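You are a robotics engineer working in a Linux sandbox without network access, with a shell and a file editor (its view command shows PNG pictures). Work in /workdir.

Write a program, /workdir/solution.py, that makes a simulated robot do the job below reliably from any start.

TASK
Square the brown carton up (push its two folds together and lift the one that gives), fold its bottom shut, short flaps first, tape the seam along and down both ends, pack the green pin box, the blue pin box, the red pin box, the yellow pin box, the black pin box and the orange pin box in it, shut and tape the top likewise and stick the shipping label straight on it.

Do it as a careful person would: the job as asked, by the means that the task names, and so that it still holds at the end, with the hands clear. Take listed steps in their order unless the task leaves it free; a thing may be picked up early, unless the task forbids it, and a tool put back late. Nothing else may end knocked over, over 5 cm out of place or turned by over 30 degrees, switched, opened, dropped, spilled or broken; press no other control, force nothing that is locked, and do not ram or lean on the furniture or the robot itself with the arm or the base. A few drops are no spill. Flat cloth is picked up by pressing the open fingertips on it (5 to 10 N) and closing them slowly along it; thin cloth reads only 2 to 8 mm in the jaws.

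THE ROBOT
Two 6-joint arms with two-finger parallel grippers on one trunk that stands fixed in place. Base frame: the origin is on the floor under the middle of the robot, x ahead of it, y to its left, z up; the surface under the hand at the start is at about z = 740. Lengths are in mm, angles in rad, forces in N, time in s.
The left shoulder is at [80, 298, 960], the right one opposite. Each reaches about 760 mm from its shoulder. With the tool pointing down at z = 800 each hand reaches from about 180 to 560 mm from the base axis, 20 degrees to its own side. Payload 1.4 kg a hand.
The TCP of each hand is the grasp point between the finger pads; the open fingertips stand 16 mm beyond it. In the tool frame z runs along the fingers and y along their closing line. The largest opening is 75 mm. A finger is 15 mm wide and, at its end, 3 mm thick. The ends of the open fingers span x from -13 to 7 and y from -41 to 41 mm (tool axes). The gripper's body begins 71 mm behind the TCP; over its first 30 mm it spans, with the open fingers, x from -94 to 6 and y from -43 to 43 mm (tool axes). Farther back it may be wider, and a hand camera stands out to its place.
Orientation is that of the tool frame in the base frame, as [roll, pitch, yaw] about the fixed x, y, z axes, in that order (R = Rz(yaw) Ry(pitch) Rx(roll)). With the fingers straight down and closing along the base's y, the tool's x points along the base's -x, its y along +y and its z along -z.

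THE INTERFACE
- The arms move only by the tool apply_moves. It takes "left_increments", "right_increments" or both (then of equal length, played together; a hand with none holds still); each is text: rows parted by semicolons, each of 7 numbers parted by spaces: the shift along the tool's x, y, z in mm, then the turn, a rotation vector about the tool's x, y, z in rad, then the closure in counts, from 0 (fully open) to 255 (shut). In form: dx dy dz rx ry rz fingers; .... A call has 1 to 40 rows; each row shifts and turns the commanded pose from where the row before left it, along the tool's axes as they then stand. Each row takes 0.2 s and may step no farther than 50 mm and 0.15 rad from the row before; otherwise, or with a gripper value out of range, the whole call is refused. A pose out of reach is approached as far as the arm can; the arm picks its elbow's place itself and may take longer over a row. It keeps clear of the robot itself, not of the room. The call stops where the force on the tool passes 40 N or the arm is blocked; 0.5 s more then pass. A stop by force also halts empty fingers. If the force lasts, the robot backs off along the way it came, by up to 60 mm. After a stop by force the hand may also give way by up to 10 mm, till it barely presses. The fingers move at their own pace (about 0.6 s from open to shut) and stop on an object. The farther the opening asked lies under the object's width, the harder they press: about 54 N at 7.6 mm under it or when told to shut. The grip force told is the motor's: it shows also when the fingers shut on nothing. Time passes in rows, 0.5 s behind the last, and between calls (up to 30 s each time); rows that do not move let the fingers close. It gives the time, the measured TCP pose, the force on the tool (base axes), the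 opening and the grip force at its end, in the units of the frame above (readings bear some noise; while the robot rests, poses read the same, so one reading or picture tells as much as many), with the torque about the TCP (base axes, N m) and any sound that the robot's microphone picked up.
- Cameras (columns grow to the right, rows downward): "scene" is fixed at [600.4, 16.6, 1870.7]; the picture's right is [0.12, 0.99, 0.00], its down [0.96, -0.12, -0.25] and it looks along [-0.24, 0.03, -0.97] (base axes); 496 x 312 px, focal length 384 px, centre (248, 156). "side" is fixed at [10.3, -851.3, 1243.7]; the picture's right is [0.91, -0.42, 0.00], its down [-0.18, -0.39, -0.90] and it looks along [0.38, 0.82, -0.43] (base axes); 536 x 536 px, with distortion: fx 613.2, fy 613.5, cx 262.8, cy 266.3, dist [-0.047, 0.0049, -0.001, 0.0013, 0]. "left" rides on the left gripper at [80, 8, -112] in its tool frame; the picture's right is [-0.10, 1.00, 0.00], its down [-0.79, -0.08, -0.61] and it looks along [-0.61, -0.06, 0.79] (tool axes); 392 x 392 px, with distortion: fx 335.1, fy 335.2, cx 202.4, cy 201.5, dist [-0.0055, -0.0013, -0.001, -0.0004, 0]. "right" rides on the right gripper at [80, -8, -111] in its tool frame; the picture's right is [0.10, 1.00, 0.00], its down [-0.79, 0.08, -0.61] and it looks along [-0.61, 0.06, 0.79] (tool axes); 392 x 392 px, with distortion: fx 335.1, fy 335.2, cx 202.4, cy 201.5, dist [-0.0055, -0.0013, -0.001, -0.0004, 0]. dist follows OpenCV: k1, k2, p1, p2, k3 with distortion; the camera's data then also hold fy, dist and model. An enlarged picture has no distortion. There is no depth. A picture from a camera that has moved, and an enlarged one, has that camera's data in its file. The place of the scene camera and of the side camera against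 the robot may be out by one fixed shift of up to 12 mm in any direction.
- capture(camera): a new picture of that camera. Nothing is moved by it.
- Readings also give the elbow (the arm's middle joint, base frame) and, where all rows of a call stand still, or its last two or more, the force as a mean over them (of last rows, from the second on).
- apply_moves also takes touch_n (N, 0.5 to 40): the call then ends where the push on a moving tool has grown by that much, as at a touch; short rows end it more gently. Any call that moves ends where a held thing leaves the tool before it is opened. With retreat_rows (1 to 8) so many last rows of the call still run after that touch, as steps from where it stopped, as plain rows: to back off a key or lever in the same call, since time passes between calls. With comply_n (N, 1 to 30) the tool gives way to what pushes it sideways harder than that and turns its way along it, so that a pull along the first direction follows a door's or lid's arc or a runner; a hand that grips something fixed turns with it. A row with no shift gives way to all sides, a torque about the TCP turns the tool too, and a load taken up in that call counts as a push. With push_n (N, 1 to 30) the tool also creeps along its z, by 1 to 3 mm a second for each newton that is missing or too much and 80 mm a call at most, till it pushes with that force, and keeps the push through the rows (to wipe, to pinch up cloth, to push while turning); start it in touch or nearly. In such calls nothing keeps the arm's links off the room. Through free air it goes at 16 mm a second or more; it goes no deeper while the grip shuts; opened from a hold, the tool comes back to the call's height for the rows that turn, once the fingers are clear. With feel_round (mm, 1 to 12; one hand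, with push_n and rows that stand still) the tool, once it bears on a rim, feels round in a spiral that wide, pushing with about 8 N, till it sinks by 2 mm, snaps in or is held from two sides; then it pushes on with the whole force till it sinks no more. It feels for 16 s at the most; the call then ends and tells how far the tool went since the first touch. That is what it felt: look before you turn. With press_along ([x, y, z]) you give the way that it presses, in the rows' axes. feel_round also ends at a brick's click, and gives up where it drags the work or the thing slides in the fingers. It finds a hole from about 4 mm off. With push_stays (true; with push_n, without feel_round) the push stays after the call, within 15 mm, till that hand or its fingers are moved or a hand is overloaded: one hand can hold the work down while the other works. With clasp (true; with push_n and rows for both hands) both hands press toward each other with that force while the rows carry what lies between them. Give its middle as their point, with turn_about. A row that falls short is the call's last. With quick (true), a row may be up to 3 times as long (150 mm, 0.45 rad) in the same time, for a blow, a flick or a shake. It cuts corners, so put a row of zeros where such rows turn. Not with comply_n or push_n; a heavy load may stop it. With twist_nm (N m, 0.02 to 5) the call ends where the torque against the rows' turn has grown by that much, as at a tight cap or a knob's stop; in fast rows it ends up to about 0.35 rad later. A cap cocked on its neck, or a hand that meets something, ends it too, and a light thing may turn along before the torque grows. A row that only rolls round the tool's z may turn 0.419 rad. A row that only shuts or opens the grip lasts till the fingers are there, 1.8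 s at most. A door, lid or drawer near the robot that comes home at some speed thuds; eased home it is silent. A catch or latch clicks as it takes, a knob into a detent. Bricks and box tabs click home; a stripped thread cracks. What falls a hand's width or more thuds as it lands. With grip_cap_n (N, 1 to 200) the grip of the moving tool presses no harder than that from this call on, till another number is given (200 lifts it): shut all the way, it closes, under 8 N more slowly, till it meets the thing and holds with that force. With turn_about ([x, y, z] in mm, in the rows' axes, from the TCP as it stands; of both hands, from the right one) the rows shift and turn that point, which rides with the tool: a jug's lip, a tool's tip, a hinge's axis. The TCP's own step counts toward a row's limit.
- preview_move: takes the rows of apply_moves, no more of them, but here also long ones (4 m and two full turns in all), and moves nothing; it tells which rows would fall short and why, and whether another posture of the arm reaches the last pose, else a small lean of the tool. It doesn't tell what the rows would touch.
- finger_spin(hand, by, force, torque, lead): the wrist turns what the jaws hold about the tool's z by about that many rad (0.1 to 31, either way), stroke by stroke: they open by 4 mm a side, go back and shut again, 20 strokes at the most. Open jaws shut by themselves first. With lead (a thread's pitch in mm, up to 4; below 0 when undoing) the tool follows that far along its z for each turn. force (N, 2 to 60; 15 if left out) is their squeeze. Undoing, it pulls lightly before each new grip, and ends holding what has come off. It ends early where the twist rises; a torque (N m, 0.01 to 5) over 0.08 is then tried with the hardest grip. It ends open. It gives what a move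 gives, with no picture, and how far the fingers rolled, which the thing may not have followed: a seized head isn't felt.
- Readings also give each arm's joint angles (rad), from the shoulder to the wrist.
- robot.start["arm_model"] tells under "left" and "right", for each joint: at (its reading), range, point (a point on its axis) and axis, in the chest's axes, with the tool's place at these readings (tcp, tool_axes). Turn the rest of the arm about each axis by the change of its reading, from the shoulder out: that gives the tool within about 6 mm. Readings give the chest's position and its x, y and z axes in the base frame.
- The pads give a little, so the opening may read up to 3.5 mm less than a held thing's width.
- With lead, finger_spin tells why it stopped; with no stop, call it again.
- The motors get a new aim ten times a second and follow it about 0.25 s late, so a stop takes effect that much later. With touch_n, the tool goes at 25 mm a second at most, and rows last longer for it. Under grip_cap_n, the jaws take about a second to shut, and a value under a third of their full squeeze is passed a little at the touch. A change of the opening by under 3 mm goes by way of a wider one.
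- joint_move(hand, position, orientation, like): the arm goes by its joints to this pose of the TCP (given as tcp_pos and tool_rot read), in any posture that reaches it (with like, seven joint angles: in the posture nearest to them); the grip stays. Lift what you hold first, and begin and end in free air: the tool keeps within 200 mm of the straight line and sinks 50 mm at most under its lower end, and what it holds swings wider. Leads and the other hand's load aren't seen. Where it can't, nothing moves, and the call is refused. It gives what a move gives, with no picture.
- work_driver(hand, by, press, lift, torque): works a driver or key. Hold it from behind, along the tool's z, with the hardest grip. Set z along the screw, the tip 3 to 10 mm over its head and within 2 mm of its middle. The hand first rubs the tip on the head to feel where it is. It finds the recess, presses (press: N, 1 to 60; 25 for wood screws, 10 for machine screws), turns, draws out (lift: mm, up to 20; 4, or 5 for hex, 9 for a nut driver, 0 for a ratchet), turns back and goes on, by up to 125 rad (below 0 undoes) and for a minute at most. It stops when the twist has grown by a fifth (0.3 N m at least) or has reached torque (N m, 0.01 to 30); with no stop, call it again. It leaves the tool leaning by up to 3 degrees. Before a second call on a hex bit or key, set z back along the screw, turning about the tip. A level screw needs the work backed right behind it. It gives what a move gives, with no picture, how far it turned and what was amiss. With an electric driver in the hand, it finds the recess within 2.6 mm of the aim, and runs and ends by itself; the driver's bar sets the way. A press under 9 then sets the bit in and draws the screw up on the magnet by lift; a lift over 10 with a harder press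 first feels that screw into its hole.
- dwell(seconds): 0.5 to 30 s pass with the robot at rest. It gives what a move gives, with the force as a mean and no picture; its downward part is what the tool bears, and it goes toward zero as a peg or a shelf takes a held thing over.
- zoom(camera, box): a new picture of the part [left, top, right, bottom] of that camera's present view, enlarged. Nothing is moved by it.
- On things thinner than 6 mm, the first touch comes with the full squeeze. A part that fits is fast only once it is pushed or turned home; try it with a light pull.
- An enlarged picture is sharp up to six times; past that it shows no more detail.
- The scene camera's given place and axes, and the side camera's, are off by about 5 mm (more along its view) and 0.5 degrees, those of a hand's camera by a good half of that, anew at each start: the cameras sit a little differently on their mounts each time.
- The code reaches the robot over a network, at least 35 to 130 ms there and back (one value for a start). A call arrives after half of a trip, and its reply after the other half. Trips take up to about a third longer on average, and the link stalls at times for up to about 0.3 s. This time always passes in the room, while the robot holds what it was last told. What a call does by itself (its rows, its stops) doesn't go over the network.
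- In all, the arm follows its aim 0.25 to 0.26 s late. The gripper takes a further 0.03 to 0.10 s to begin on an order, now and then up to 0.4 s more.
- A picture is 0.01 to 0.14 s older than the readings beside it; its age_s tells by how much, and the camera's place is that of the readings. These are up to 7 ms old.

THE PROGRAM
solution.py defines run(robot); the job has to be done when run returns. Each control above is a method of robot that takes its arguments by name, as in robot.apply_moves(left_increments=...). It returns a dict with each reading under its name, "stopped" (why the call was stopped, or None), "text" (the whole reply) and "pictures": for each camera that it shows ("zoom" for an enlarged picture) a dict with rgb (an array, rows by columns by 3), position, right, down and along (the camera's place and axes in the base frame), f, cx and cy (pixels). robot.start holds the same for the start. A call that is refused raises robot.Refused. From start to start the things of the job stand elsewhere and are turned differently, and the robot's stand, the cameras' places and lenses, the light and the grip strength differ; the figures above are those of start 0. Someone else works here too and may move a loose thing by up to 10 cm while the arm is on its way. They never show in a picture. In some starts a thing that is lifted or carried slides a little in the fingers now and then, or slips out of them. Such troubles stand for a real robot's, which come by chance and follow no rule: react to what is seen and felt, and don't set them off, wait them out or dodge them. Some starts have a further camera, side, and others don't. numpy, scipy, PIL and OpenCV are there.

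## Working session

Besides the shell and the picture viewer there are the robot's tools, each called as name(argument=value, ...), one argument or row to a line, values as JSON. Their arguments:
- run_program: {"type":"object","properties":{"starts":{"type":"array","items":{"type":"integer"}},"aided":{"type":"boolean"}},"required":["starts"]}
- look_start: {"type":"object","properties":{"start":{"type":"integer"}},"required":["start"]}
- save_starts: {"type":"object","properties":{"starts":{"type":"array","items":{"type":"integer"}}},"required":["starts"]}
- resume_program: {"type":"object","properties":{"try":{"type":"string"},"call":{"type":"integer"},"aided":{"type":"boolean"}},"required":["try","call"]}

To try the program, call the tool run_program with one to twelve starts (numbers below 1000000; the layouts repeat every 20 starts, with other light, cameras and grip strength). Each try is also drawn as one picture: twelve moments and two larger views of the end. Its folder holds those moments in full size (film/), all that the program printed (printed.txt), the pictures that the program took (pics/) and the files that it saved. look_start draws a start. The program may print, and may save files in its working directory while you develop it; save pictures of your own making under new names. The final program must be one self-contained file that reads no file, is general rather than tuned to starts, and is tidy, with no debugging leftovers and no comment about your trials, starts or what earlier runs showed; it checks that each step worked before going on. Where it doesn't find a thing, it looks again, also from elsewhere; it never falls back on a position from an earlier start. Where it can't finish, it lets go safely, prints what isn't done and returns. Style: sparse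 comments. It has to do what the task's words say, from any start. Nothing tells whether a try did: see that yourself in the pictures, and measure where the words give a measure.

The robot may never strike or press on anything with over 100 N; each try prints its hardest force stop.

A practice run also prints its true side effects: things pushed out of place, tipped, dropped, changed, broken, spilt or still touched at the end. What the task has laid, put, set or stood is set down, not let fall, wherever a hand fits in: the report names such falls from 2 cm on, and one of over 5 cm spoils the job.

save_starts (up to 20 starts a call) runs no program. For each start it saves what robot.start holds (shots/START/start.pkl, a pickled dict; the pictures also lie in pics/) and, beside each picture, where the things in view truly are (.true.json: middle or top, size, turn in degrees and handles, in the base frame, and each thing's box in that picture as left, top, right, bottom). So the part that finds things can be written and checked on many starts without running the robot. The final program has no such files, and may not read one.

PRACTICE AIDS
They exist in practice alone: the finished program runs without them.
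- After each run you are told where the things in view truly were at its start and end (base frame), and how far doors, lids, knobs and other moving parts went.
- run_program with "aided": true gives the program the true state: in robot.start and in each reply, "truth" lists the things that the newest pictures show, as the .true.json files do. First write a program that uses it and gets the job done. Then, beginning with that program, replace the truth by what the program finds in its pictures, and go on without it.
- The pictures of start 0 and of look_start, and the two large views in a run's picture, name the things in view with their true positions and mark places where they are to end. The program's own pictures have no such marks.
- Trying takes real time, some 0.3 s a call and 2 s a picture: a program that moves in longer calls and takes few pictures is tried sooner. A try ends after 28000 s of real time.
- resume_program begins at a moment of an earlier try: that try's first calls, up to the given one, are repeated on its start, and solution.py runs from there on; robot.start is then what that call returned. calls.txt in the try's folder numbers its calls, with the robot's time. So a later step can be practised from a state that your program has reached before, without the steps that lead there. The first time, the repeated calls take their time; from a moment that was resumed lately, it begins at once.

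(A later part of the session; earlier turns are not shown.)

```bash
cd /workdir; for s in 0 1 3 8; do echo == $s; grep -v "boxseen\|CHECK\|gripped" runs/060_start$s/log.txt | sed 's/ C\[.*gun[^b]*/ /; s/box\[[0-9]*, [0-9]*, 755\]t0 //g' | cut -c1-170 | head -34; done
```

```text
== 0
51s #34 clasp restage green 0.42 0.90 <287,262,815|-109.5> 
73s #48 clasp restage green 1.00 0.90 <287,262,815|-109.5> 
93s #61 clasp restage green 0.96 1.00 <388,372,784|152.4> 
117s #77 failed (tipped) green box[387, 375, 762]t90 box[601, 437, 755]t0
126s #82 tumbled green 0.74 <383,374,784|153.5> [401.9 365.9 770.0] box[387, 375, 762]t90y153
126s #82 clasp restage green 0.17 1.00 <388,372,815|-167.6> 
164s #102 tumbled green 0.71 <392,372,815|93.8> [382.8 389.3 770.0] box[393, 374, 777]t90y52
164s #102 clasp restage green 1.00 0.90 <287,262,815|-109.5> 
196s #120 tumbled green 0.46 <288,259,815|65.4> [268.4 272.3 770.0] box[291, 262, 777]t90y-1
196s #120 clasp restage green 1.00 0.97 <388,372,770|-167.6> 
232s #144 failed (flat) green box[601, 437, 755]t0
236s #146 clasp restage red 1.00 0.90 <283,367,815|116.7> 
263s #164 failed (tipped) red box[287, 366, 777]t90 box[601, 437, 755]t0
270s #169 tumbled red 0.48 <282,364,815|-64.6> [255.9 380.1 770.0] box[287, 366, 777]t90y-146
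270s #169 clasp restage red 1.00 1.00 <357,265,770|-146.7> 
304s #192 failed (flat) red box[601, 437, 755]t0
308s #194 clasp restage black 0.68 0.71 <281,402,815|-75.2> 
337s #214 failed (tipped) black box[285, 406, 777]t90 box[601, 437, 755]t0
344s #219 tumbled black 0.94 <196,361,770|162.2> [259.5 410.9 770.0] box[285, 406, 777]t90y-82
344s #219 clasp restage black 1.00 0.83 <283,367,770|116.7> 
356s #226 failed the black pin box was missed box[287, 416, 777]t90 box[601, 437, 755]t0
374s #236 tumbled black 0.96 <195,370,770|-12.0> [260.7 421.0 770.0] box[287, 416, 777]t90y-84
374s #236 clasp restage black 1.00 0.83 <283,367,770|116.7> 
384s #243 failed the black pin box was missed C[435, 86, 742] yaw-84 tilt0 box[287, 417, 777]t90 box[601, 437, 755]t0
397s #252 tumbled black 0.97 <195,373,770|-9.3> [261.2 426.0 770.0] box[287, 417, 777]t90y-86
397s #252 clasp restage black 1.00 0.83 <283,367,770|116.7> 
409s #259 failed the black pin box was missed C[435, 86, 742] yaw-84 tilt0 box[287, 417, 777]t90 box[601, 437, 755]t0
GAVE UP in <function tipping at 0x7f1d6cda5800> the black pin box was missed
409s #261 failed end C[435, 86, 742] yaw-84 tilt0 box[287, 417, 777]t90 box[601, 437, 755]t0
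== 1
52s #34 clasp restage blue 1.00 0.90 <299,452,815|-67.6> 
74s #48 clasp restage blue 1.00 0.90 <299,452,815|-67.6> 
94s #62 clasp restage blue 1.00 1.00 <508,379,784|-130.0> 
119s #78 failed (tipped) blue box[499, 370, 762]t90 box[433, 435, 755]t0
128s #83 tumbled blue 0.18 <501,374,784|50.5> [510.0 394.1 770.0] box[499, 370, 762]t90y51
142s #89 tumbled blue 0.16 <499,374,784|49.9> [509.8 394.5 770.0] box[499, 370, 762]t90y51
156s #95 tumbled blue 0.18 <499,374,784|50.0> [511.5 395.2 770.0] box[499, 370, 762]t90y51
166s #101 tumbled blue 0.19 <499,373,784|48.4> [515.6 397.7 770.0] box[499, 370, 762]t90y51
176s #107 tumbled blue 0.19 <498,375,784|-131.1> [516.0 392.6 770.0] box[499, 370, 762]t90y51
194s #115 failed the blue pin box was not found C[378, 80, 742] yaw-90 tilt0 box[499, 370, 762]t90 box[433, 435, 755]t0
213s #123 tumbled blue 0.17 <499,374,784|50.4> [510.0 394.1 770.0] box[499, 370, 762]t90y51
226s #129 tumbled blue 0.17 <499,375,784|-129.9> [509.8 394.5 770.0] box[499, 370, 762]t90y51
240s #135 tumbled blue 0.17 <499,374,784|49.2> [511.5 395.2 770.0] box[499, 370, 762]t90y51
251s #141 tumbled blue 0.18 <500,373,784|-130.2> [514.9 396.6 770.0] box[499, 370, 762]t90y51
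260s #147 tumbled blue 0.19 <499,375,784|49.7> [514.7 392.4 770.0] box[499, 370, 762]t90y51
278s #155 failed the blue pin box was not found C[378, 80, 742] yaw-90 tilt0 backW=178 box[499, 370, 762]t90 box[433, 435, 755]t0
292s #163 tumbled blue 0.16 <498,374,784|50.7> [510.0 394.1 770.0] box[499, 370, 762]t90y51
306s #169 tumbled blue 0.18 <499,375,784|48.6> [509.8 394.5 770.0] box[499, 370, 762]t90y51
320s #175 tumbled blue 0.17 <498,374,784|51.1> [511.5 395.2 770.0] box[499, 370, 762]t90y51
330s #181 tumbled blue 0.18 <500,374,784|50.8> [515.7 397.4 770.0] box[499, 370, 762]t90y51
340s #187 tumbled blue 0.18 <499,375,784|49.9> [516.7 393.0 770.0] box[499, 370, 762]t90y51
357s #195 failed the blue pin box was not found C[378, 80, 742] yaw-90 tilt0 backW=178 box[499, 370, 762]t90 box[433, 435, 755]t0
GAVE UP in <function tipping at 0x7fe1cd2f1800> the blue pin box was not found
357s #197 failed end C[378, 80, 742] yaw-90 tilt0 backW=178 box[499, 370, 762]t90 box[433, 435, 755]t0
== 3
52s #34 clasp restage yellow 0.37 1.00 <395,404,815|-82.7> 
76s #49 clasp restage yellow 1.00 0.94 <360,404,815|-80.9> 
96s #62 clasp restage yellow 0.94 1.00 <395,474,784|-152.5> 
119s #79 failed (tipped) yellow box[402, 471, 762]t90 box[473, 244, 755]t0
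127s #84 tumbled yellow 0.41 <396,475,784|27.3> [373.5 462.9 770.0] box[402, 471, 762]t90y-152
127s #84 clasp restage yellow 1.00 0.89 <395,404,784|-82.7> 
160s #106 tumbled yellow 0.22 <393,402,784|95.3> [388.3 426.5 770.0] box[397, 398, 762]t90y-84
174s #112 tumbled yellow 0.23 <393,402,784|95.9> [388.4 427.5 770.0] box[397, 398, 762]t90y-84
189s #120 tumbled yellow 0.24 <393,402,784|96.8> [390.2 425.7 770.0] box[397, 398, 762]t90y-84
199s #126 tumbled yellow 0.23 <393,402,784|95.7> [389.5 429.3 770.0] box[397, 398, 762]t90y-84
219s #134 failed the yellow pin box was not found C[375, 85, 742] yaw-90 tilt0 box[397, 398, 762]t90 box[473, 244, 755]t0
241s #143 tumbled yellow 0.21 <393,402,784|97.7> [388.3 426.5 770.0] box[397, 398, 762]t90y-84
254s #149 tumbled yellow 0.21 <393,402,784|-83.9> [388.4 427.5 770.0] box[397, 398, 762]t90y-84
270s #157 tumbled yellow 0.23 <394,402,784|95.9> [391.6 425.2 770.0] box[397, 398, 762]t90y-84
279s #163 tumbled yellow 0.23 <394,402,784|97.4> [388.1 429.8 770.0] box[397, 398, 762]t90y-84
299s #171 failed the yellow pin box was not found C[375, 85, 742] yaw-90 tilt0 backW=178 box[397, 398, 762]t90 box[473, 244, 755]t0
316s #179 tumbled yellow 0.22 <392,402,784|95.7> [388.3 426.5 770.0] box[397, 398, 762]t90y-84
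330s #185 tumbled yellow 0.21 <393,403,784|-83.3> [388.4 427.5 770.0] box[397, 398, 762]t90y-84
345s #193 tumbled yellow 0.23 <393,402,784|-83.0> [391.1 425.4 770.0] box[397, 398, 762]t90y-84
354s #199 tumbled yellow 0.23 <394,402,784|-84.1> [388.7 430.1 770.0] box[397, 398, 762]t90y-84
374s #207 failed the yellow pin box was not found C[375, 85, 742] yaw-90 tilt0 backW=178 box[397, 398, 762]t90 box[473, 244, 755]t0
GAVE UP in <function tipping at 0x7f14be29d800> the yellow pin box was not found
374s #209 failed end C[375, 85, 742] yaw-90 tilt0 backW=178 box[397, 398, 762]t90 box[473, 244, 755]t0
== 8
52s #34 clasp restage red 1.00 1.00 <537,326,770|-176.9> 
78s #50 clasp restage red 1.00 0.54 <429,392,815|-86.0> 
99s #65 clasp restage red 1.00 0.50 <431,357,815|-91.3> 
120s #78 clasp restage red 0.50 1.00 <396,355,784|-170.6> 
144s #95 failed (tipped) red box[393, 349, 762]t90 box[602, 427, 755]t0
153s #100 tumbled red 0.44 <390,353,784|-171.5> [412.2 358.5 770.0] box[393, 349, 762]t90y11
153s #100 clasp restage red 1.00 0.44 <396,355,784|-90.6> 
186s #121 tumbled red 0.30 <394,358,784|-89.5> [393.3 381.0 770.0] box[396, 353, 762]t90y90
200s #127 tumbled red 0.30 <393,358,784|89.5> [392.6 380.5 770.0] box[396, 353, 762]t90y90
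213s #133 tumbled red 0.29 <393,358,784|90.2> [393.5 379.5 770.0] box[396, 353, 762]t90y90
223s #139 tumbled red 0.30 <394,358,784|89.0> [394.4 381.4 770.0] box[396, 353, 762]t90y90
233s #145 tumbled red 0.30 <394,358,784|89.4> [391.4 382.8 770.0] box[396, 353, 762]t90y90
255s #153 failed the red pin box was not found C[432, 64, 742] yaw-84 tilt0 backW=178 box[396, 353, 762]t90 box[602, 427, 755]t0
278s #162 tumbled red 0.30 <393,358,784|90.4> [393.3 381.0 770.0] box[396, 353, 762]t90y90
292s #168 tumbled red 0.29 <393,358,784|91.0> [392.6 380.5 770.0] box[396, 353, 762]t90y90
305s #174 tumbled red 0.30 <393,358,784|-89.8> [393.5 379.5 770.0] box[396, 353, 762]t90y90
315s #180 tumbled red 0.29 <394,357,784|89.4> [394.1 381.6 770.0] box[396, 353, 762]t90y90
324s #186 tumbled red 0.30 <393,357,784|89.7> [391.1 383.0 770.0] box[396, 353, 762]t90y90
347s #194 failed the red pin box was not found C[432, 64, 742] yaw-84 tilt0 backW=178 box[396, 353, 762]t90 box[602, 427, 755]t0
364s #202 tumbled red 0.29 <393,358,784|89.6> [393.3 381.0 770.0] box[396, 353, 762]t90y90
378s #208 tumbled red 0.29 <393,358,784|-90.9> [392.6 380.5 770.0] box[396, 353, 762]t90y90
391s #214 tumbled red 0.28 <394,358,784|89.9> [393.5 379.5 770.0] box[396, 353, 762]t90y90
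401s #220 tumbled red 0.29 <394,358,784|89.2> [393.9 381.0 770.0] box[396, 353, 762]t90y90
411s #226 tumbled red 0.32 <394,358,784|89.7> [395.0 332.6 770.0] box[396, 353, 762]t90y90
433s #234 failed the red pin box was not found C[432, 64, 742] yaw-84 tilt0 backW=178 box[396, 353, 762]t90 box[602, 427, 755]t0
GAVE UP in <function tipping at 0x7f7ea82e9800> the red pin box was not found
433s #236 failed end C[432, 64, 742] yaw-84 tilt0 backW=178 box[396, 353, 762]t90 box[602, 427, 755]t0
```

```bash
cd /workdir; wc -l src/*.py; cat src/d_find.py
```

```text
   185 src/a_kin.py
   372 src/b_motion.py
   193 src/c_vision.py
   286 src/d_find.py
   132 src/e_sight.py
   200 src/f_gun.py
   662 src/g_carton.py
   157 src/h_tape.py
   252 src/i_pack.py
   131 src/j_label.py
    22 src/z_run.py
  2592 total


def oblong(x0, x1, y0, y1, z=0.0):
    return [(x0, x1, y0, y0, z), (x0, x1, y1, y1, z), (x0, x0, y0, y1, z), (x1, x1, y0, y1, z)]


def bounds(edges):
    e = np.array([edge[:5] for edge in edges])
    return e[:, 0].min(), e[:, 1].max(), e[:, 2].min(), e[:, 3].max(), e[:, 4].max()


def ring(x, y, r, z):
    h = 0.25 * r
    return [e for s in (-r, r) for e in ((x - h, x + h, y + s, y + s, z), (x + s, x + s, y - h, y + h, z))]


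WOOD = vec(0.64, 0.53, 0.40)
COLOURS = {"green": (0.33, 0.52, 0.36), "blue": (0.28, 0.42, 0.65), "red": (0.68, 0.32, 0.3),
           "yellow": (0.84, 0.68, 0.26), "black": (0.25, 0.24, 0.25), "orange": (0.84, 0.46, 0.27)}
# Patterns: (x0, x1, y0, y1, brightness), or a disc where y1 is None. Edges: (x0, x1, y0, y1, z), along x or y.
BOX_PATTERN = [(-39, 39, -18, 18, 0.0), (-33, 33, -12.5, 12.5, 1.0)]
BOX_EDGES = oblong(-33, 33, -12.7, 12.7)
# A pin box as it lies flat, on its side and on its end; the fingers close along y.
BOX_SIZES = vec(75, 44, 30), vec(75, 30, 44), vec(30, 44, 75)
LABEL_PATTERN = [(-56, 56, -25, 79, 0.0), (-38, 38, -57, 57, 1.0), (-26, 26, -44, -24, 0.6)]
LABEL_EDGES = oblong(-38.5, 38.5, -57.5, 57.5)
GUN_PATTERN = [(-315, -45, 0, 115, 0.0), (-295, -165, 22, 45, 1.0), (-106.5, 58.5, 54, None, 0.3),
               (-106.5, 58.5, 37, None, 1.0)]
GUN_EDGES = [(-290, -170, b, b, 11) for b in (22.8, 43.8)] + ring(-106.5, 58.5, 37, 25) * 3 + ring(0, 0, 12, 25) * 3
FLAT_EDGES = ([(u, u, -270, -52, 12) for u in (-128, -48, 48, 128)] + [(u, u, -48, 110, 10) for u in (-124, -44, 44, 124)]
              + [(-48, 48, 111, 111, 8), (-48, 48, -272, -272, 10)]
              + [(a, b, v, v, z) for a, b in ((-124, -50), (50, 124))
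                 for v, z in ((-51, 12), (-49, 12), (-51, 12), (-49, 12), (108, 8), (-269, 10))])
LEAFLET_LEAN = rad(19)


def white_of(view):
    """The colour of white in a picture, from the wood of the table."""
    rgb, seen = view.plan(level(400, 0, TABLE), (200, 650), 8)
    pixels = rgb[seen > 0]
    warmth = np.log((pixels[:, 0] + 5) / (pixels[:, 2] + 5))
    return np.median(pixels[abs(warmth - np.percentile(warmth, 70)) < 0.1], 0) / WOOD.astype(np.float32)


def paleness(rgb):
    return rgb.min(2)


def redness(rgb):
    return np.clip((rgb[..., 0] - rgb[..., 1]) / (rgb[..., 0] + rgb[..., 1] + 0.2), 0.08, 0.4) * 2


def search(view, frame, half, feature, pattern, turns, step=2.0, count=1):
    """Places in a frame's plane where the picture is most like a pattern: (likeness, pose), best first."""
    rgb, seen = view.plan(frame, half, step)
    if seen.mean() < 0.05:
        return []
    picture = feature(rgb / white_of(view))
    picture[seen == 0] = np.median(picture[seen > 0])
    x0, x1, y0, y1, _ = pattern[0]
    middle = vec(x0 + x1, y0 + y1, 0) / 2
    n = int(math.hypot(x1 - x0, y1 - y0) / 2 / step) + 1
    grid = np.mgrid[-n:n + 0.6:0.5, -n:n + 0.6:0.5].transpose(1, 2, 0) * step - step / 4
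    best, way = np.zeros((2, *picture.shape), np.float32)
    for turn in turns:
        x, y = np.moveaxis(grid @ rz(turn)[:2, :2] + middle[:2], 2, 0)
        drawn = np.zeros((*x.shape, 2), np.float32)
        for a, b, c, d, value in pattern:
            drawn[np.hypot(x - a, y - b) < c if d is None else (x > a) & (x < b) & (y > c) & (y < d)] = value, 1
        shape, mask = cv2.split(cv2.resize(drawn, (2 * n + 1,) * 2, interpolation=cv2.INTER_AREA))
        shape, mask = shape - mask * shape.sum() / mask.sum(), mask / mask.sum()
        shape /= np.sqrt((shape ** 2).sum() * (mask > 0).sum())
        spread = cv2.filter2D(picture ** 2, -1, mask) - cv2.filter2D(picture, -1, mask) ** 2
        likeness = cv2.filter2D(picture, -1, shape) / np.sqrt(np.maximum(spread, 0) + 0.003)
        way[likeness > best] = turn
        best = np.maximum(best, likeness)
    found = []
    for _ in range(count):
        i, k = np.unravel_index(best.argmax(), best.shape)
        place = (vec(i, k) - np.array(best.shape) // 2) * step
        found.append((float(best[i, k]), frame @ level(*place, 0, float(way[i, k])) @ pose(None, -middle)))
        cv2.circle(best, (int(k), int(i)), int(36 / step), 0, -1)
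    return found


def edge_sums(view, frame, half, step, cut):
    """Running sums of edge strength along x and along y."""
    rgb, seen = view.plan(frame, half, step)
    rgb = np.log(np.maximum(rgb, 0) + 15)
    seen = cv2.erode(seen, np.ones((5, 5), np.uint8))
    bonus = view.flutes.plan(frame, half, step)[0] - 0.24 if cut else 0
    sums = []
    for axis in (0, 1):
        smooth = cv2.blur(rgb, (1, 9) if axis == 0 else (9, 1))
        slope = cv2.Sobel(smooth, -1, 1 - axis, axis, scale=0.125)
        strength = np.sqrt(cv2.transform(slope * slope, np.ones((1, 3)) / 3))
        sums.append(np.cumsum(np.where(seen > 0, strength / (strength + 0.04) - 0.2 + bonus, 0), axis, np.float32))
    return sums


def flutes_in(view, distance):
    """The view with a picture of the brown dashes that cut edges of corrugated card show."""
    scale = view.f / distance
    rgb = np.log(view.rgb / white_of(view) + np.float32(0.06))
    grey = cv2.GaussianBlur(rgb.mean(2), (0, 0), 0.6)
    x, y = cv2.Sobel(grey, -1, 1, 0, scale=scale / 8), cv2.Sobel(grey, -1, 0, 1, scale=scale / 8)
    a, b, c, warmth = (cv2.GaussianBlur(m, (0, 0), 2.5 * scale) for m in (x * x, y * y, x * y, rgb[..., 0] - rgb[..., 2]))
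    dashes = np.sqrt(np.maximum((a + b) / 2 - np.hypot((a - b) / 2, c), 0))
    flutes = copy.copy(view)
    flutes.rgb, flutes.blurred = 0.35 * np.clip(dashes / 0.025 - 0.2, 0, 1) * np.clip(warmth / 0.2 - 0.3, 0, 1), {}
    return flutes


def skewed(angle):
    """Leans the x axis toward -y."""
    return pose(np.column_stack([rz(-angle)[:, 0], Y, Z]))


def fit_edges(views, edges, frame, reach, turns, step, skew=0.0, pull=0.0):
    """Shifts and turns a frame in its plane until the edges lie on those in the pictures: (score, pose).

    Edges with a name are cut through card; of those with the same name, the best counts. pull favours small shifts."""
    names, kinds = [e[5] if len(e) > 5 else k for k, e in enumerate(edges)], [(e[4], len(e) > 5) for e in edges]
    edges = np.array([e[:4] for e in edges], float)
    r = int(reach / step)
    middle = vec(edges[:, :2].min() + edges[:, :2].max(), edges[:, 2:].min() + edges[:, 2:].max(), 0) / 2
    cells = np.round((edges - middle[[0, 0, 1, 1]]) / step).astype(int)
    n = np.array([abs(cells[:, :2]).max(), abs(cells[:, 2:]).max()]) + r + 1
    cells += np.repeat(n - r, 2)
    scores = np.zeros((len(turns), 2 * r + 1, 2 * r + 1))
    for (score, turn), view in itertools.product(zip(scores, turns), views):
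        sums = {(z, cut): edge_sums(view, frame @ level(*middle[:2], z, turn) @ skewed(skew), n * step, step, cut)
                for z, cut in set(kinds)}
        best = {}
        for name, kind, (i0, i1, k0, k1) in zip(names, kinds, cells):
            total = sums[kind][int(i0 == i1)]
            along = total[i1:, k1:][:2 * r + 1, :2 * r + 1] - total[i0:, k0:][:2 * r + 1, :2 * r + 1]
            best[name] = np.maximum(best.get(name, along), along)
        score += sum(best.values())
    scores /= len(views) * sum(dict(zip(names, cells @ [-1, 1, -1, 1])).values())
    favour = -pull * np.minimum(np.hypot(*np.mgrid[-r:r + 1, -r:r + 1]) * step, 50)
    peak = np.array(np.unravel_index((scores + favour).argmax(), scores.shape))
    place = peak.astype(float)
    for axis, e in enumerate(np.eye(3, dtype=int)):
        if 0 < peak[axis] < scores.shape[axis] - 1:
            a, b, c = (scores[peak[0] + s].max() if axis == 0 else scores[tuple(peak + s * e)] for s in (-1, 0, 1))
            place[axis] += (a - c) / (2 * (a - 2 * b + c) - 1e-9)
    turn = np.interp(place[0], range(len(turns)), turns)
    shift = at(skewed(skew), np.r_[(place[1:] - r) * step, 0])
    return scores[tuple(peak)], frame @ level(*middle[:2], 0, turn) @ pose(None, shift - middle)


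def fit_carton(view, edges, guess, reach, turn, skews=(0.0,)):
    """Fits the edges, and those on the table that face the camera, first roughly, then finely: (score, pose, skew)."""
    def best(frame, reach, turns, step, skews):
        return max(((*fit_edges([view], edges, frame, reach, turns, step, s, 6e-4), s) for s in skews), key=lambda fit: fit[0])

    (x0, x1, y0, y1, _), (x, y, _) = bounds(edges), at(inv(guess), view.T[:3, 3])
    edges = edges + [foot for foot, facing in zip(oblong(x0, x1, y0, y1), (y0 - y, y - y1, x0 - x, x - x1)) if facing > 50]
    view.flutes = view.flutes or flutes_in(view, (inv(view.T) @ guess)[2, 3] - 150)
    _, frame, skew = best(guess, reach, spread_of(turn, 1.5), 2.1 + reach / 160, skews)
    return best(frame, 5, spread_of(1.5, 0.5), 1.0, skew + spread_of(2, 1) if len(skews) > 1 else skews)


def spread_of(limit, step):
    return rad(np.arange(-limit, limit + step / 2, step))


def colour_of(view, box):
    """How far the band on a pin box's lid is from the likeliest colour, and that colour's name."""
    rgb, seen = view.plan(box, (36, 21), 1.0)
    white = np.percentile(rgb[6:-6, 4:25], 85, axis=(0, 1))
    band, ends = rgb[:, 30:].reshape(-1, 3) / white, rgb[[0, 1, -2, -1], 5:25].reshape(-1, 3) / white
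    colour, rim = (np.log(np.median(a[a.min(1) <= np.percentile(a.min(1), 60)], 0) + 0.1) for a in (band, ends))
    far = {name: np.linalg.norm((colour - np.log(np.add(c, 0.1))) @ (np.eye(3) - 0.25)) for name, c in COLOURS.items()}
    name = min(far, key=far.get)
    lettering = np.diff(paleness(rgb[8:-8, 32:38] / white), axis=0).std()
    return far[name] + 0.5 * np.linalg.norm((colour - rim) @ (np.eye(3) - 0.25)) + 1 - seen.mean() - min(0.3, 4 * lettering), name


def find_boxes(view, middle, half):
    """Pin boxes in a picture, by colour: (doubt, pose of the lid's middle)."""
    found = {}
    for likeness, label in search(view, level(*middle[:2], TABLE + 30), half, paleness, BOX_PATTERN,
                                  rad(np.arange(0, 180, 10)), step=2.5, count=9):
        if likeness > 0.5:
            score, label = fit_edges([view], BOX_EDGES, label, 3, spread_of(6, 2), 0.8)
            ways = [label @ level(0, 6.5, 0), label @ level(0, -6.5, 0, math.pi)]
            (doubt, name), box = min(((colour_of(view, box), box) for box in ways), key=lambda a: a[0][0])
            if score > 0.4 and doubt < min(0.25, found.get(name, [1])[0]):
                found[name] = doubt, box
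    return found


def size_of(box):
    return min(BOX_SIZES, key=lambda size: abs(TABLE + size[2] - box[2, 3]))


def colour_signs(view, name):
    """1 where the picture has this pin box's colour, a little where it is white, 0 where it is hidden, else -1."""
    known = [COLOURS[name], (0.9, 0.9, 0.9), WOOD, 0.5 * WOOD] + [c for other, c in COLOURS.items() if other != name]
    rgb = np.log(cv2.GaussianBlur(view.rgb / white_of(view), (0, 0), 0.8) + 0.1)
    far = [np.linalg.norm((rgb - np.log(np.add(c, 0.1))) @ (np.eye(3) - 0.25), axis=2) for c in known]
    return np.float32([1, 0.2] + [-1] * 7)[np.argmin(far, 0)] * view.free


def find_colour(view, name, allowed):
    """The place that shows most of a pin box's colour, among the allowed pixels."""
    width = int(30 * view.f / (view.T[2, 3] - TABLE))
    share = cv2.blur(np.float32(allowed & (colour_signs(view, name) == 1)), (width, width))
    _, most, _, pixel = cv2.minMaxLoc(share)
    return view.on_level(pixel, TABLE + 30) if most > 0.3 else None


def fit_tumbled(views, name, spot):
    """Fits the outline of a pin box, whichever face it lies on, to its colour: (score, pose of the top face)."""
    signs = [colour_signs(view, name) for view in views]
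    corners = np.array(list(itertools.product((-0.5, 0.5), (-0.5, 0.5), (-1, 0))))

    def top(place, size):
        return level(place[0], place[1], TABLE + size[2], place[2] / 40)

    def covered(place, size):
        inside = []
        for view, sign in zip(views, signs):
            hull = cv2.convexHull((16 * view.pixels(at(top(place, size), corners * size))).astype(np.int32))
            inside.append(sign[cv2.fillConvexPoly(np.zeros(sign.shape, np.uint8), hull, 1, shift=4) > 0])
        return np.concatenate(inside)

    def misfit(place, size):
        return -covered(place, size).sum()

    fits = []
    for size, turn in itertools.product(BOX_SIZES, (0, 31, 63, 94)):
        simplex = np.r_[spot[:2], turn] + np.vstack([np.zeros(3), 12 * np.eye(3)])
        fit = minimize(misfit, simplex[0], (size,), "Nelder-Mead", options={"initial_simplex": simplex, "xatol": 0.3, "fatol": 9})
        fits.append((fit.fun, fit.x, size))
    _, place, size = min(fits, key=lambda fit: fit[0])
    inside = covered(place, size)
    return inside.sum() / (0.6 * np.count_nonzero(inside) + 0.4 * len(inside) + 1), top(place, size)


def find_gun(view, middle, half):
    for likeness, gun in search(view, level(*middle[:2], TABLE + 50), half, redness, GUN_PATTERN,
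                                spread_of(178, 4), step=4):
        if likeness > 0.73:
            return fit_edges([view], GUN_EDGES, shifted(gun, -21 * Z), 10, spread_of(4, 1), 1.0)[1]
    return None


def gun_stays(view, gun):
    """False if the red that shows round the gun's place lies elsewhere than on its handle and core."""
    rgb, seen = view.plan(gun @ pose(None, [-180, 45, 20]), (190, 130), 2.0)
    a, b = np.mgrid[-370:11:2, -85:176:2]
    red = (redness(rgb / white_of(view)) > 0.53) & (seen > 0)
    own = (np.hypot(a + 106.5, b - 58.5) < 43) | (abs(b - 33) < 20) & (abs(a + 225) < 80)
    return (red & own).sum() > max(150, 0.85 * red.sum())


def find_label(view, middle, half):
    for likeness, label in search(view, level(*middle[:2], TABLE + 75), half, paleness, LABEL_PATTERN,
                                  rad(np.arange(-150, -30, 5)), step=3, count=2):
        score, label = fit_edges([view], LABEL_EDGES, label, 6, spread_of(5, 1), 1.1)
        if likeness > 0.72 and score > 0.42:
            return label
    return None


def find_flat(views, guess, reach):
    """The flat carton: the frame lies under the middle of the long wall that rests on the table."""
    edges = [(*e[:4], 11) for e in FLAT_EDGES]
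    flat = fit_edges(views, edges, guess, reach, spread_of(18, 1.2), 2.5)[1]
    return fit_edges(views, FLAT_EDGES, flat, 7, spread_of(1.5, 0.5), 1.0)


def find_leaflet(points, views):
    """The middle of the leaflet's foot; x points away from the robot."""
    points = points[(points[:, 2] > TABLE + 45) & (points[:, 0] > 420) & (abs(points[:, 1]) < 350)]
    foot = points[:, 0] - (points[:, 2] - TABLE) * math.tan(LEAFLET_LEAN)
    points, foot = (a[abs(foot - np.median(foot)) < 18] for a in (points, foot))
    middle = (points[:, 1].min() + points[:, 1].max()) / 2
    slope, x = np.polyfit(points[:, 1] - middle, foot, 1)
    frame = level(x, middle, TABLE, -math.atan(slope))
    face = frame @ pose(ry(LEAFLET_LEAN - math.pi / 2))
    face = fit_edges(views, [(20, 290, y, y, 0) for y in (-210, 210)], face, 90, [0.0], 3.0)[1]
    return frame @ pose(None, (inv(frame) @ face)[1, 3] * Y)
```

```bash
cd /workdir; cat src/i_pack.py; cat src/z_run.py
```

```text
BOX_WEIGHT = 2.3
# The fingertips' way into the carton (along, height, the hand's lean): gripper and camera only just pass the rim.
ENTRY = [(-5, 213, 20), (5, 125, 5), (6, 80, 0)]
# A place in the carton: the grasp (lean, the box's middle from the fingers) and the rest of the way.
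FAR = (18, -24), [(-13, 62, 0), (-24, 48, 8), (-39, 32, 18), (-41, 18, 18)]
NEAR = (4, 26), [(1, 60, 4), (1, 21, 4)]
UPPER = (0, 0), [(-12, 62, 0), (-9, 48, 0)]
UPPER_FAR = (18, 24), [(-13, 66, 0), (-25, 60, 8), (-39, 57, 18), (-40, 48, 18)]
ROW = [[FAR], [NEAR], [UPPER, UPPER_FAR]]


def box_grasp(lean, offset, sideways=0.0):
    """The tool in the frame of a box's lid; the camera is toward that frame's x."""
    return tip([-offset, 0, -19], rx(rad(sideways)) @ ry(rad(lean)) @ -Z, X)


def carrying_grasps(box):
    return [box_grasp(lean, offset, sideways) for sideways in (0, 12, -12, 22, -22) for offset in (0, 25, -25)
            for lean in (15, 0, 30, 45, -15) if abs(offset) < size_of(box)[0] / 2]


def box_balls(box):
    size = size_of(box)
    return np.array([[*(s * (size == 75) - size[2] / 2 * Z), 24] for s in (-18, 18)])


class Packing(Taping):
    def sees_lid(self, view, place, name):
        """Updates every box whose lid shows in the view."""
        found = find_boxes(view, place, (200, 200))
        for other, (_, box) in found.items():
            if other not in self.packed:
                self.set_box(other, box)
        self.lid_seen = name in found
        return self.lid_seen

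    def lid_shift(self, view, name):
        """The motion that takes a box's known place to where its lid shows, or None."""
        label = self.boxes[name] @ level(0, -6.5, 0)
        score, seen = fit_edges([view], BOX_EDGES, label, 14, spread_of(8, 2), 0.8)
        self.note("boxseen", score, inv(label) @ seen, view)
        return seen @ inv(label) if score > 0.4 else None

    def bare(self, view, name):
        view.free[view.shows(self.things(("table", "wall", name)) + [PLATFORM])] = 0
        return view

    def examine(self, name, spot):
        """Sees from two sides which face a box lies on."""
        steep, slant = (self.view_from(self.L, spot, 300, tilts) for tilts in ((10, 25, 40), (45, 55)))
        self.lid_seen = self.sees_lid(steep, spot, name) and self.lid_shift(slant, name) is not None
        if not self.lid_seen:
            score, box = fit_tumbled([self.bare(view, name) for view in (steep, slant)], name, spot)
            self.note("tumbled", name, score, box, spot, [steep, slant])
            if score < 0.4:
                return False
            self.set_box(name, box)
        return True

    def look_for_box(self, name, closely=False):
        """Round its last place, then all over the table, and last in the carton."""
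        L, table = self.L, [block(self.leaflet, -340, 125, -300, 530, 29, 30)]
        places = [vec(*self.on_table(-130, y), TABLE + 30) for y in (350, 80)]
        if name in self.boxes:
            places.insert(0, self.boxes[name][:3, 3])
        for eye, place in itertools.product((None, L), places):
            view = self.look_at(place, 220, eye, 330)
            if self.sees_lid(view, place, name) and (not closely or self.in_carton(name)):
                return
            spot = self.boxes[name][:3, 3] if self.lid_seen else find_colour(self.bare(view, name), name, view.shows(table))
            if spot is not None and self.examine(name, spot):
                return
        for eye in (None, L):
            view = self.look_at(at(self.carton, 60 * Z), 180, eye, 360)
            spot = find_colour(view, name, view.shows([block(self.carton, -76, 76, -106, 106, 178, 179)]))
            if spot is not None:
                return self.set_box(name, level(*spot))
        raise Failed(f"the {name} pin box was not found")

    def look_at(self, place, reach, eye, distance):
        if eye:
            return self.view_from(eye, place, distance)
        self.park(self.L)
        return self.scene_view(place, reach)

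    def in_carton(self, name):
        return outside(np.r_[self.boxes[name][:3, 3], 0][None], self.blocks["carton"]) < 5

    def pick_ease(self, name, box, H, floor=-math.inf):
        T = box @ H
        return self.ease(self.L, [T, shifted(T, 50 * Z)], ("arm", "table", name), floor)

    def pick_for(self, name, grasps):
        """The best of these grasps, with the box's frame turned to suit it, and its ease."""
        box = self.boxes[name]
        self.L.fingers = counts(size_of(box)[1] + 14)
        return best_of(itertools.product((box, box @ level(0, 0, 0, math.pi)), grasps),
                       lambda o, floor: self.pick_ease(name, *o, floor))

    def take_box(self, name, box, H):
        L, size = self.L, size_of(box)
        L.fingers = counts(size[1] + (16 if self.lid_seen else 22))
        self.travel({L: shifted(box @ H, 45 * Z)})
        self.settle(L)
        if self.lid_seen:
            shift = self.lid_shift(self.hand_view(L), name)
            need(shift is not None, f"the {name} pin box is not where it was")
            box = shift @ box
        T = box @ H
        need(not self.move({L: [shifted(T, 28 * Z), T]}, step=15, touch_n=15), f"the hand met something over the {name} pin box")
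        self.settle(L, tries=1)
        self.grip(L, 0)
        need(self.holds(L, size[1] + 2, 6.5), f"the {name} pin box was missed")
        self.blocks.pop(name, None)
        self.carried = name, box, H
        L.held, L.loads["weight"] = placed(inv(H), box_balls(box)), (BOX_WEIGHT * Z, at(inv(H), -size[2] / 2 * Z))
        self.move({L: shifted(T, 50 * Z)}, step=20)
        self.note("gripped", name, L.gap)
        need(self.holds(L, size[1] - 1), f"the {name} pin box slipped from the fingers")

    def let_go_box(self, play):
        L = self.L
        L.loads, L.held, self.carried = {}, None, None
        self.move({L: L.aim}, rest=1)
        self.grip(L, L.gap + play)

    def withdraw(self, *arms):
        """A box that is still in the hand goes back where it was; one that fell is sought under the hand."""
        L = self.L
        if L in arms and self.carried:
            name, box, H = self.carried
            if self.holds(L, size_of(box)[1] - 1):
                self.rise(L, max(20, TABLE + 225 - L.now[2, 3]))
                succeeds(self.set_down, box @ H)
                self.set_box(name, box)
            else:
                self.boxes[name] = level(*L.now[:2, 3], TABLE + 30)
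        self.carried = None
        super().withdraw(*arms)

    def set_down(self, T):
        L = self.L
        self.travel({L: shifted(T, 50 * Z)})
        self.move({L: shifted(T, 12 * Z)}, step=15)
        self.settle(L, tries=2)
        self.move({L: T}, step=5)
        self.let_go_box(15)
        self.move({L: shifted(T, 50 * Z)})

    def restage(self, name, grasps, then, turn=np.eye(4)):
        """Takes a box with one of the grasps to a free place that suits the grasp then; turn: the face to come on top."""
        (box, H), ease = self.pick_for(name, grasps)
        height = -2 * at(inv(turn), -size_of(box)[2] / 2 * Z)[2]
        others = self.things(("table", name)) + [block(self.packing_spot, -130, 130, -160, 160, 0, 200)]

        def worth(place, floor):
            value = min(1.0, (outside(placed(place, box_balls(place)), others) - 10) / 25,
                        self.inside_table(place[None, :3, 3]) / 50)
            for G in (inv(turn) @ H, then):
                if value > floor:
                    value = min(value, self.pick_ease(name, place, G, floor))
            return value

        spots = [self.on_table(x, y) for y in range(480, 200, -35) for x in range(-290, 60, 35)]
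        place, room = best_of([level(x, y, TABLE + height, math.atan2(300 - y, 60 - x) + rad(yaw))
                               for yaw in (0, 40, -40, 80, -80) for x, y in spots], worth)
        self.note("clasp", "restage", name, ease, room, place)
        self.take_box(name, box, H)
        self.set_down(place @ inv(turn) @ H)
        self.set_box(name, place)

    def clear_work_spot(self):
        zones = [block(self.packing_spot, -83, 83, -113, 113, 0, 200), block(self.middle_spot, -90, 90, -140, 140, 0, 200)]

        def step(name, attempt):
            self.look_for_box(name, attempt > 0)
            if outside(placed(self.boxes[name], box_balls(self.boxes[name])), zones) < 25:
                self.restage(name, carrying_grasps(self.boxes[name]), box_grasp(*NEAR[0]))

        for name, box in list(self.boxes.items()):
            if outside(placed(box, box_balls(box)), zones) < 25:
                self.persist(lambda attempt: step(name, attempt), 4)

    def ready_box(self, name, grasps, closely):
        """Sees to it that a box lies flat where one of the grasps can take it, unless it is in the carton."""
        moved = False
        for _ in range(7):
            self.look_for_box(name, closely)
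            box = self.boxes[name]
            length, _, height = size_of(box)
            if self.in_carton(name) or height == 30 and (moved or self.pick_for(name, grasps)[1] > 0.15):
                return
            if outside(placed(box, box_balls(box)), self.blocks["carton"]) < 70 and self.pick_for(
                    name, carrying_grasps(box))[1] < 0.05:
                self.draw_to(self.work_spot, UPRIGHT_OPEN)
            quarter = pose(ry(-math.pi / 2), [-length / 2, 0, -height / 2])
            turning = [quarter @ box_grasp(lean, -8) for lean in (45, 38)]
            if height > 30 and self.pick_for(name, turning)[1] > 0.1:
                self.restage(name, turning, grasps[0], quarter)
            else:
                self.restage(name, carrying_grasps(box), grasps[0] if height == 30 else turning[0])
            moved, closely = height == 30, not self.lid_seen
        raise Failed(f"the {name} pin box could not be laid flat")

    def put_in(self, across, stations, tolerance):
        L = self.L
        way = [self.carton @ tip([across * np.interp(z, [80, 213], [1, 0.5]), v, z],
                                 ry(-across / 600) @ rx(-rad(lean)) @ -Z, Y) for v, z, lean in ENTRY + stations]
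        self.travel({L: way[0]})
        self.settle(L)
        try:
            self.move({L: way[1:3]}, step=20)
            self.settle(L, tolerance=2.5, tries=1)
            self.move({L: way[3:]}, step=6, turn=0.05, touch_n=15)
            off = abs(at(inv(self.carton) @ way[-1], TIP) - L.where(self.carton))
            self.note("put", at(inv(self.carton) @ way[-1], TIP) - L.where(self.carton), L.force)
            need((off < tolerance).all(), "the pin box does not go into its place")
            if off[2] > 11:
                L.last = None
            self.let_go_box(7.5)
        finally:
            above = [T for T in way if T[2, 3] > L.now[2, 3] + 4]
            succeeds(self.move, {L: above[::-1] or way[:1]}, 20)

    def pack_box(self, name, rows, attempt):
        """rows: the places that are still free in each row of the carton, the next one first."""
        lower = max(map(len, rows.values())) > 1
        ready = [across for across, row in rows.items() if row and (len(row) > 1) == lower]
        options = [(across, *way) for across in ([ready[attempt % len(ready)]] if attempt else ready) for way in rows[across][0]]
        grasps = [box_grasp(*o[1]) for o in options]
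        self.ready_box(name, grasps, attempt > 0)
        if self.in_carton(name):
            across = min(ready, key=lambda x: abs(x - at(inv(self.carton), self.boxes[name][:3, 3])[0]))
            self.blocks.pop(name)
            self.crowded = True
        else:
            self.draw_to(self.packing_spot, UPRIGHT_OPEN, 3)
            (box, H), _ = self.pick_for(name, grasps)
            across, _, stations = next(o for o, G in zip(options, grasps) if G is H)
            self.take_box(name, box, H)
            tolerance = vec(18, 28, 74 - stations[-1][1]) if self.crowded or attempt > 3 else vec(11, 11 if lower else 24, 11)
            self.put_in(across, stations, tolerance + attempt)
        del rows[across][0]
        self.packed.append(name)

    def pack(self):
        self.draw_to(self.packing_spot, UPRIGHT_OPEN)
        rows = {across: list(ROW) for across in (30, -30)}
        for name in COLOURS:
            self.persist(lambda attempt: self.pack_box(name, rows, attempt), 7)


def run(robot):
    job = Labelling(robot)
    steps = [("look over the table", job.calibrate), ("lay the tape gun ready", job.park_gun),
             ("make room for the carton", job.clear_work_spot), ("square the carton up", job.square),
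             ("stand it bottom up", job.stand_inverted), ("fold the bottom's short flaps", job.fold_bottom_shorts),
             ("shut and tape the bottom", job.seal_bottom), ("stand the carton upright", job.stand_upright),
             ("pack the pin boxes", job.pack), ("shut and tape the top", job.seal_top),
             ("turn the carton for the label", job.ready_label), ("stick the label on", job.stick_label)]
    for k, (_, step) in enumerate(steps):
        try:
            step()
        except (Failed, robot.Refused) as trouble:
            print(f"Stopped: {trouble}. Not done: {'; '.join(name for name, _ in steps[k:])}.")
            job.withdraw(job.R, job.L)
            break
    try:
        job.return_gun()
    except (Failed, robot.Refused) as trouble:
        print(f"Stopped: {trouble}. Not done: put the tape gun back.")
    job.withdraw(job.R, job.L)
```

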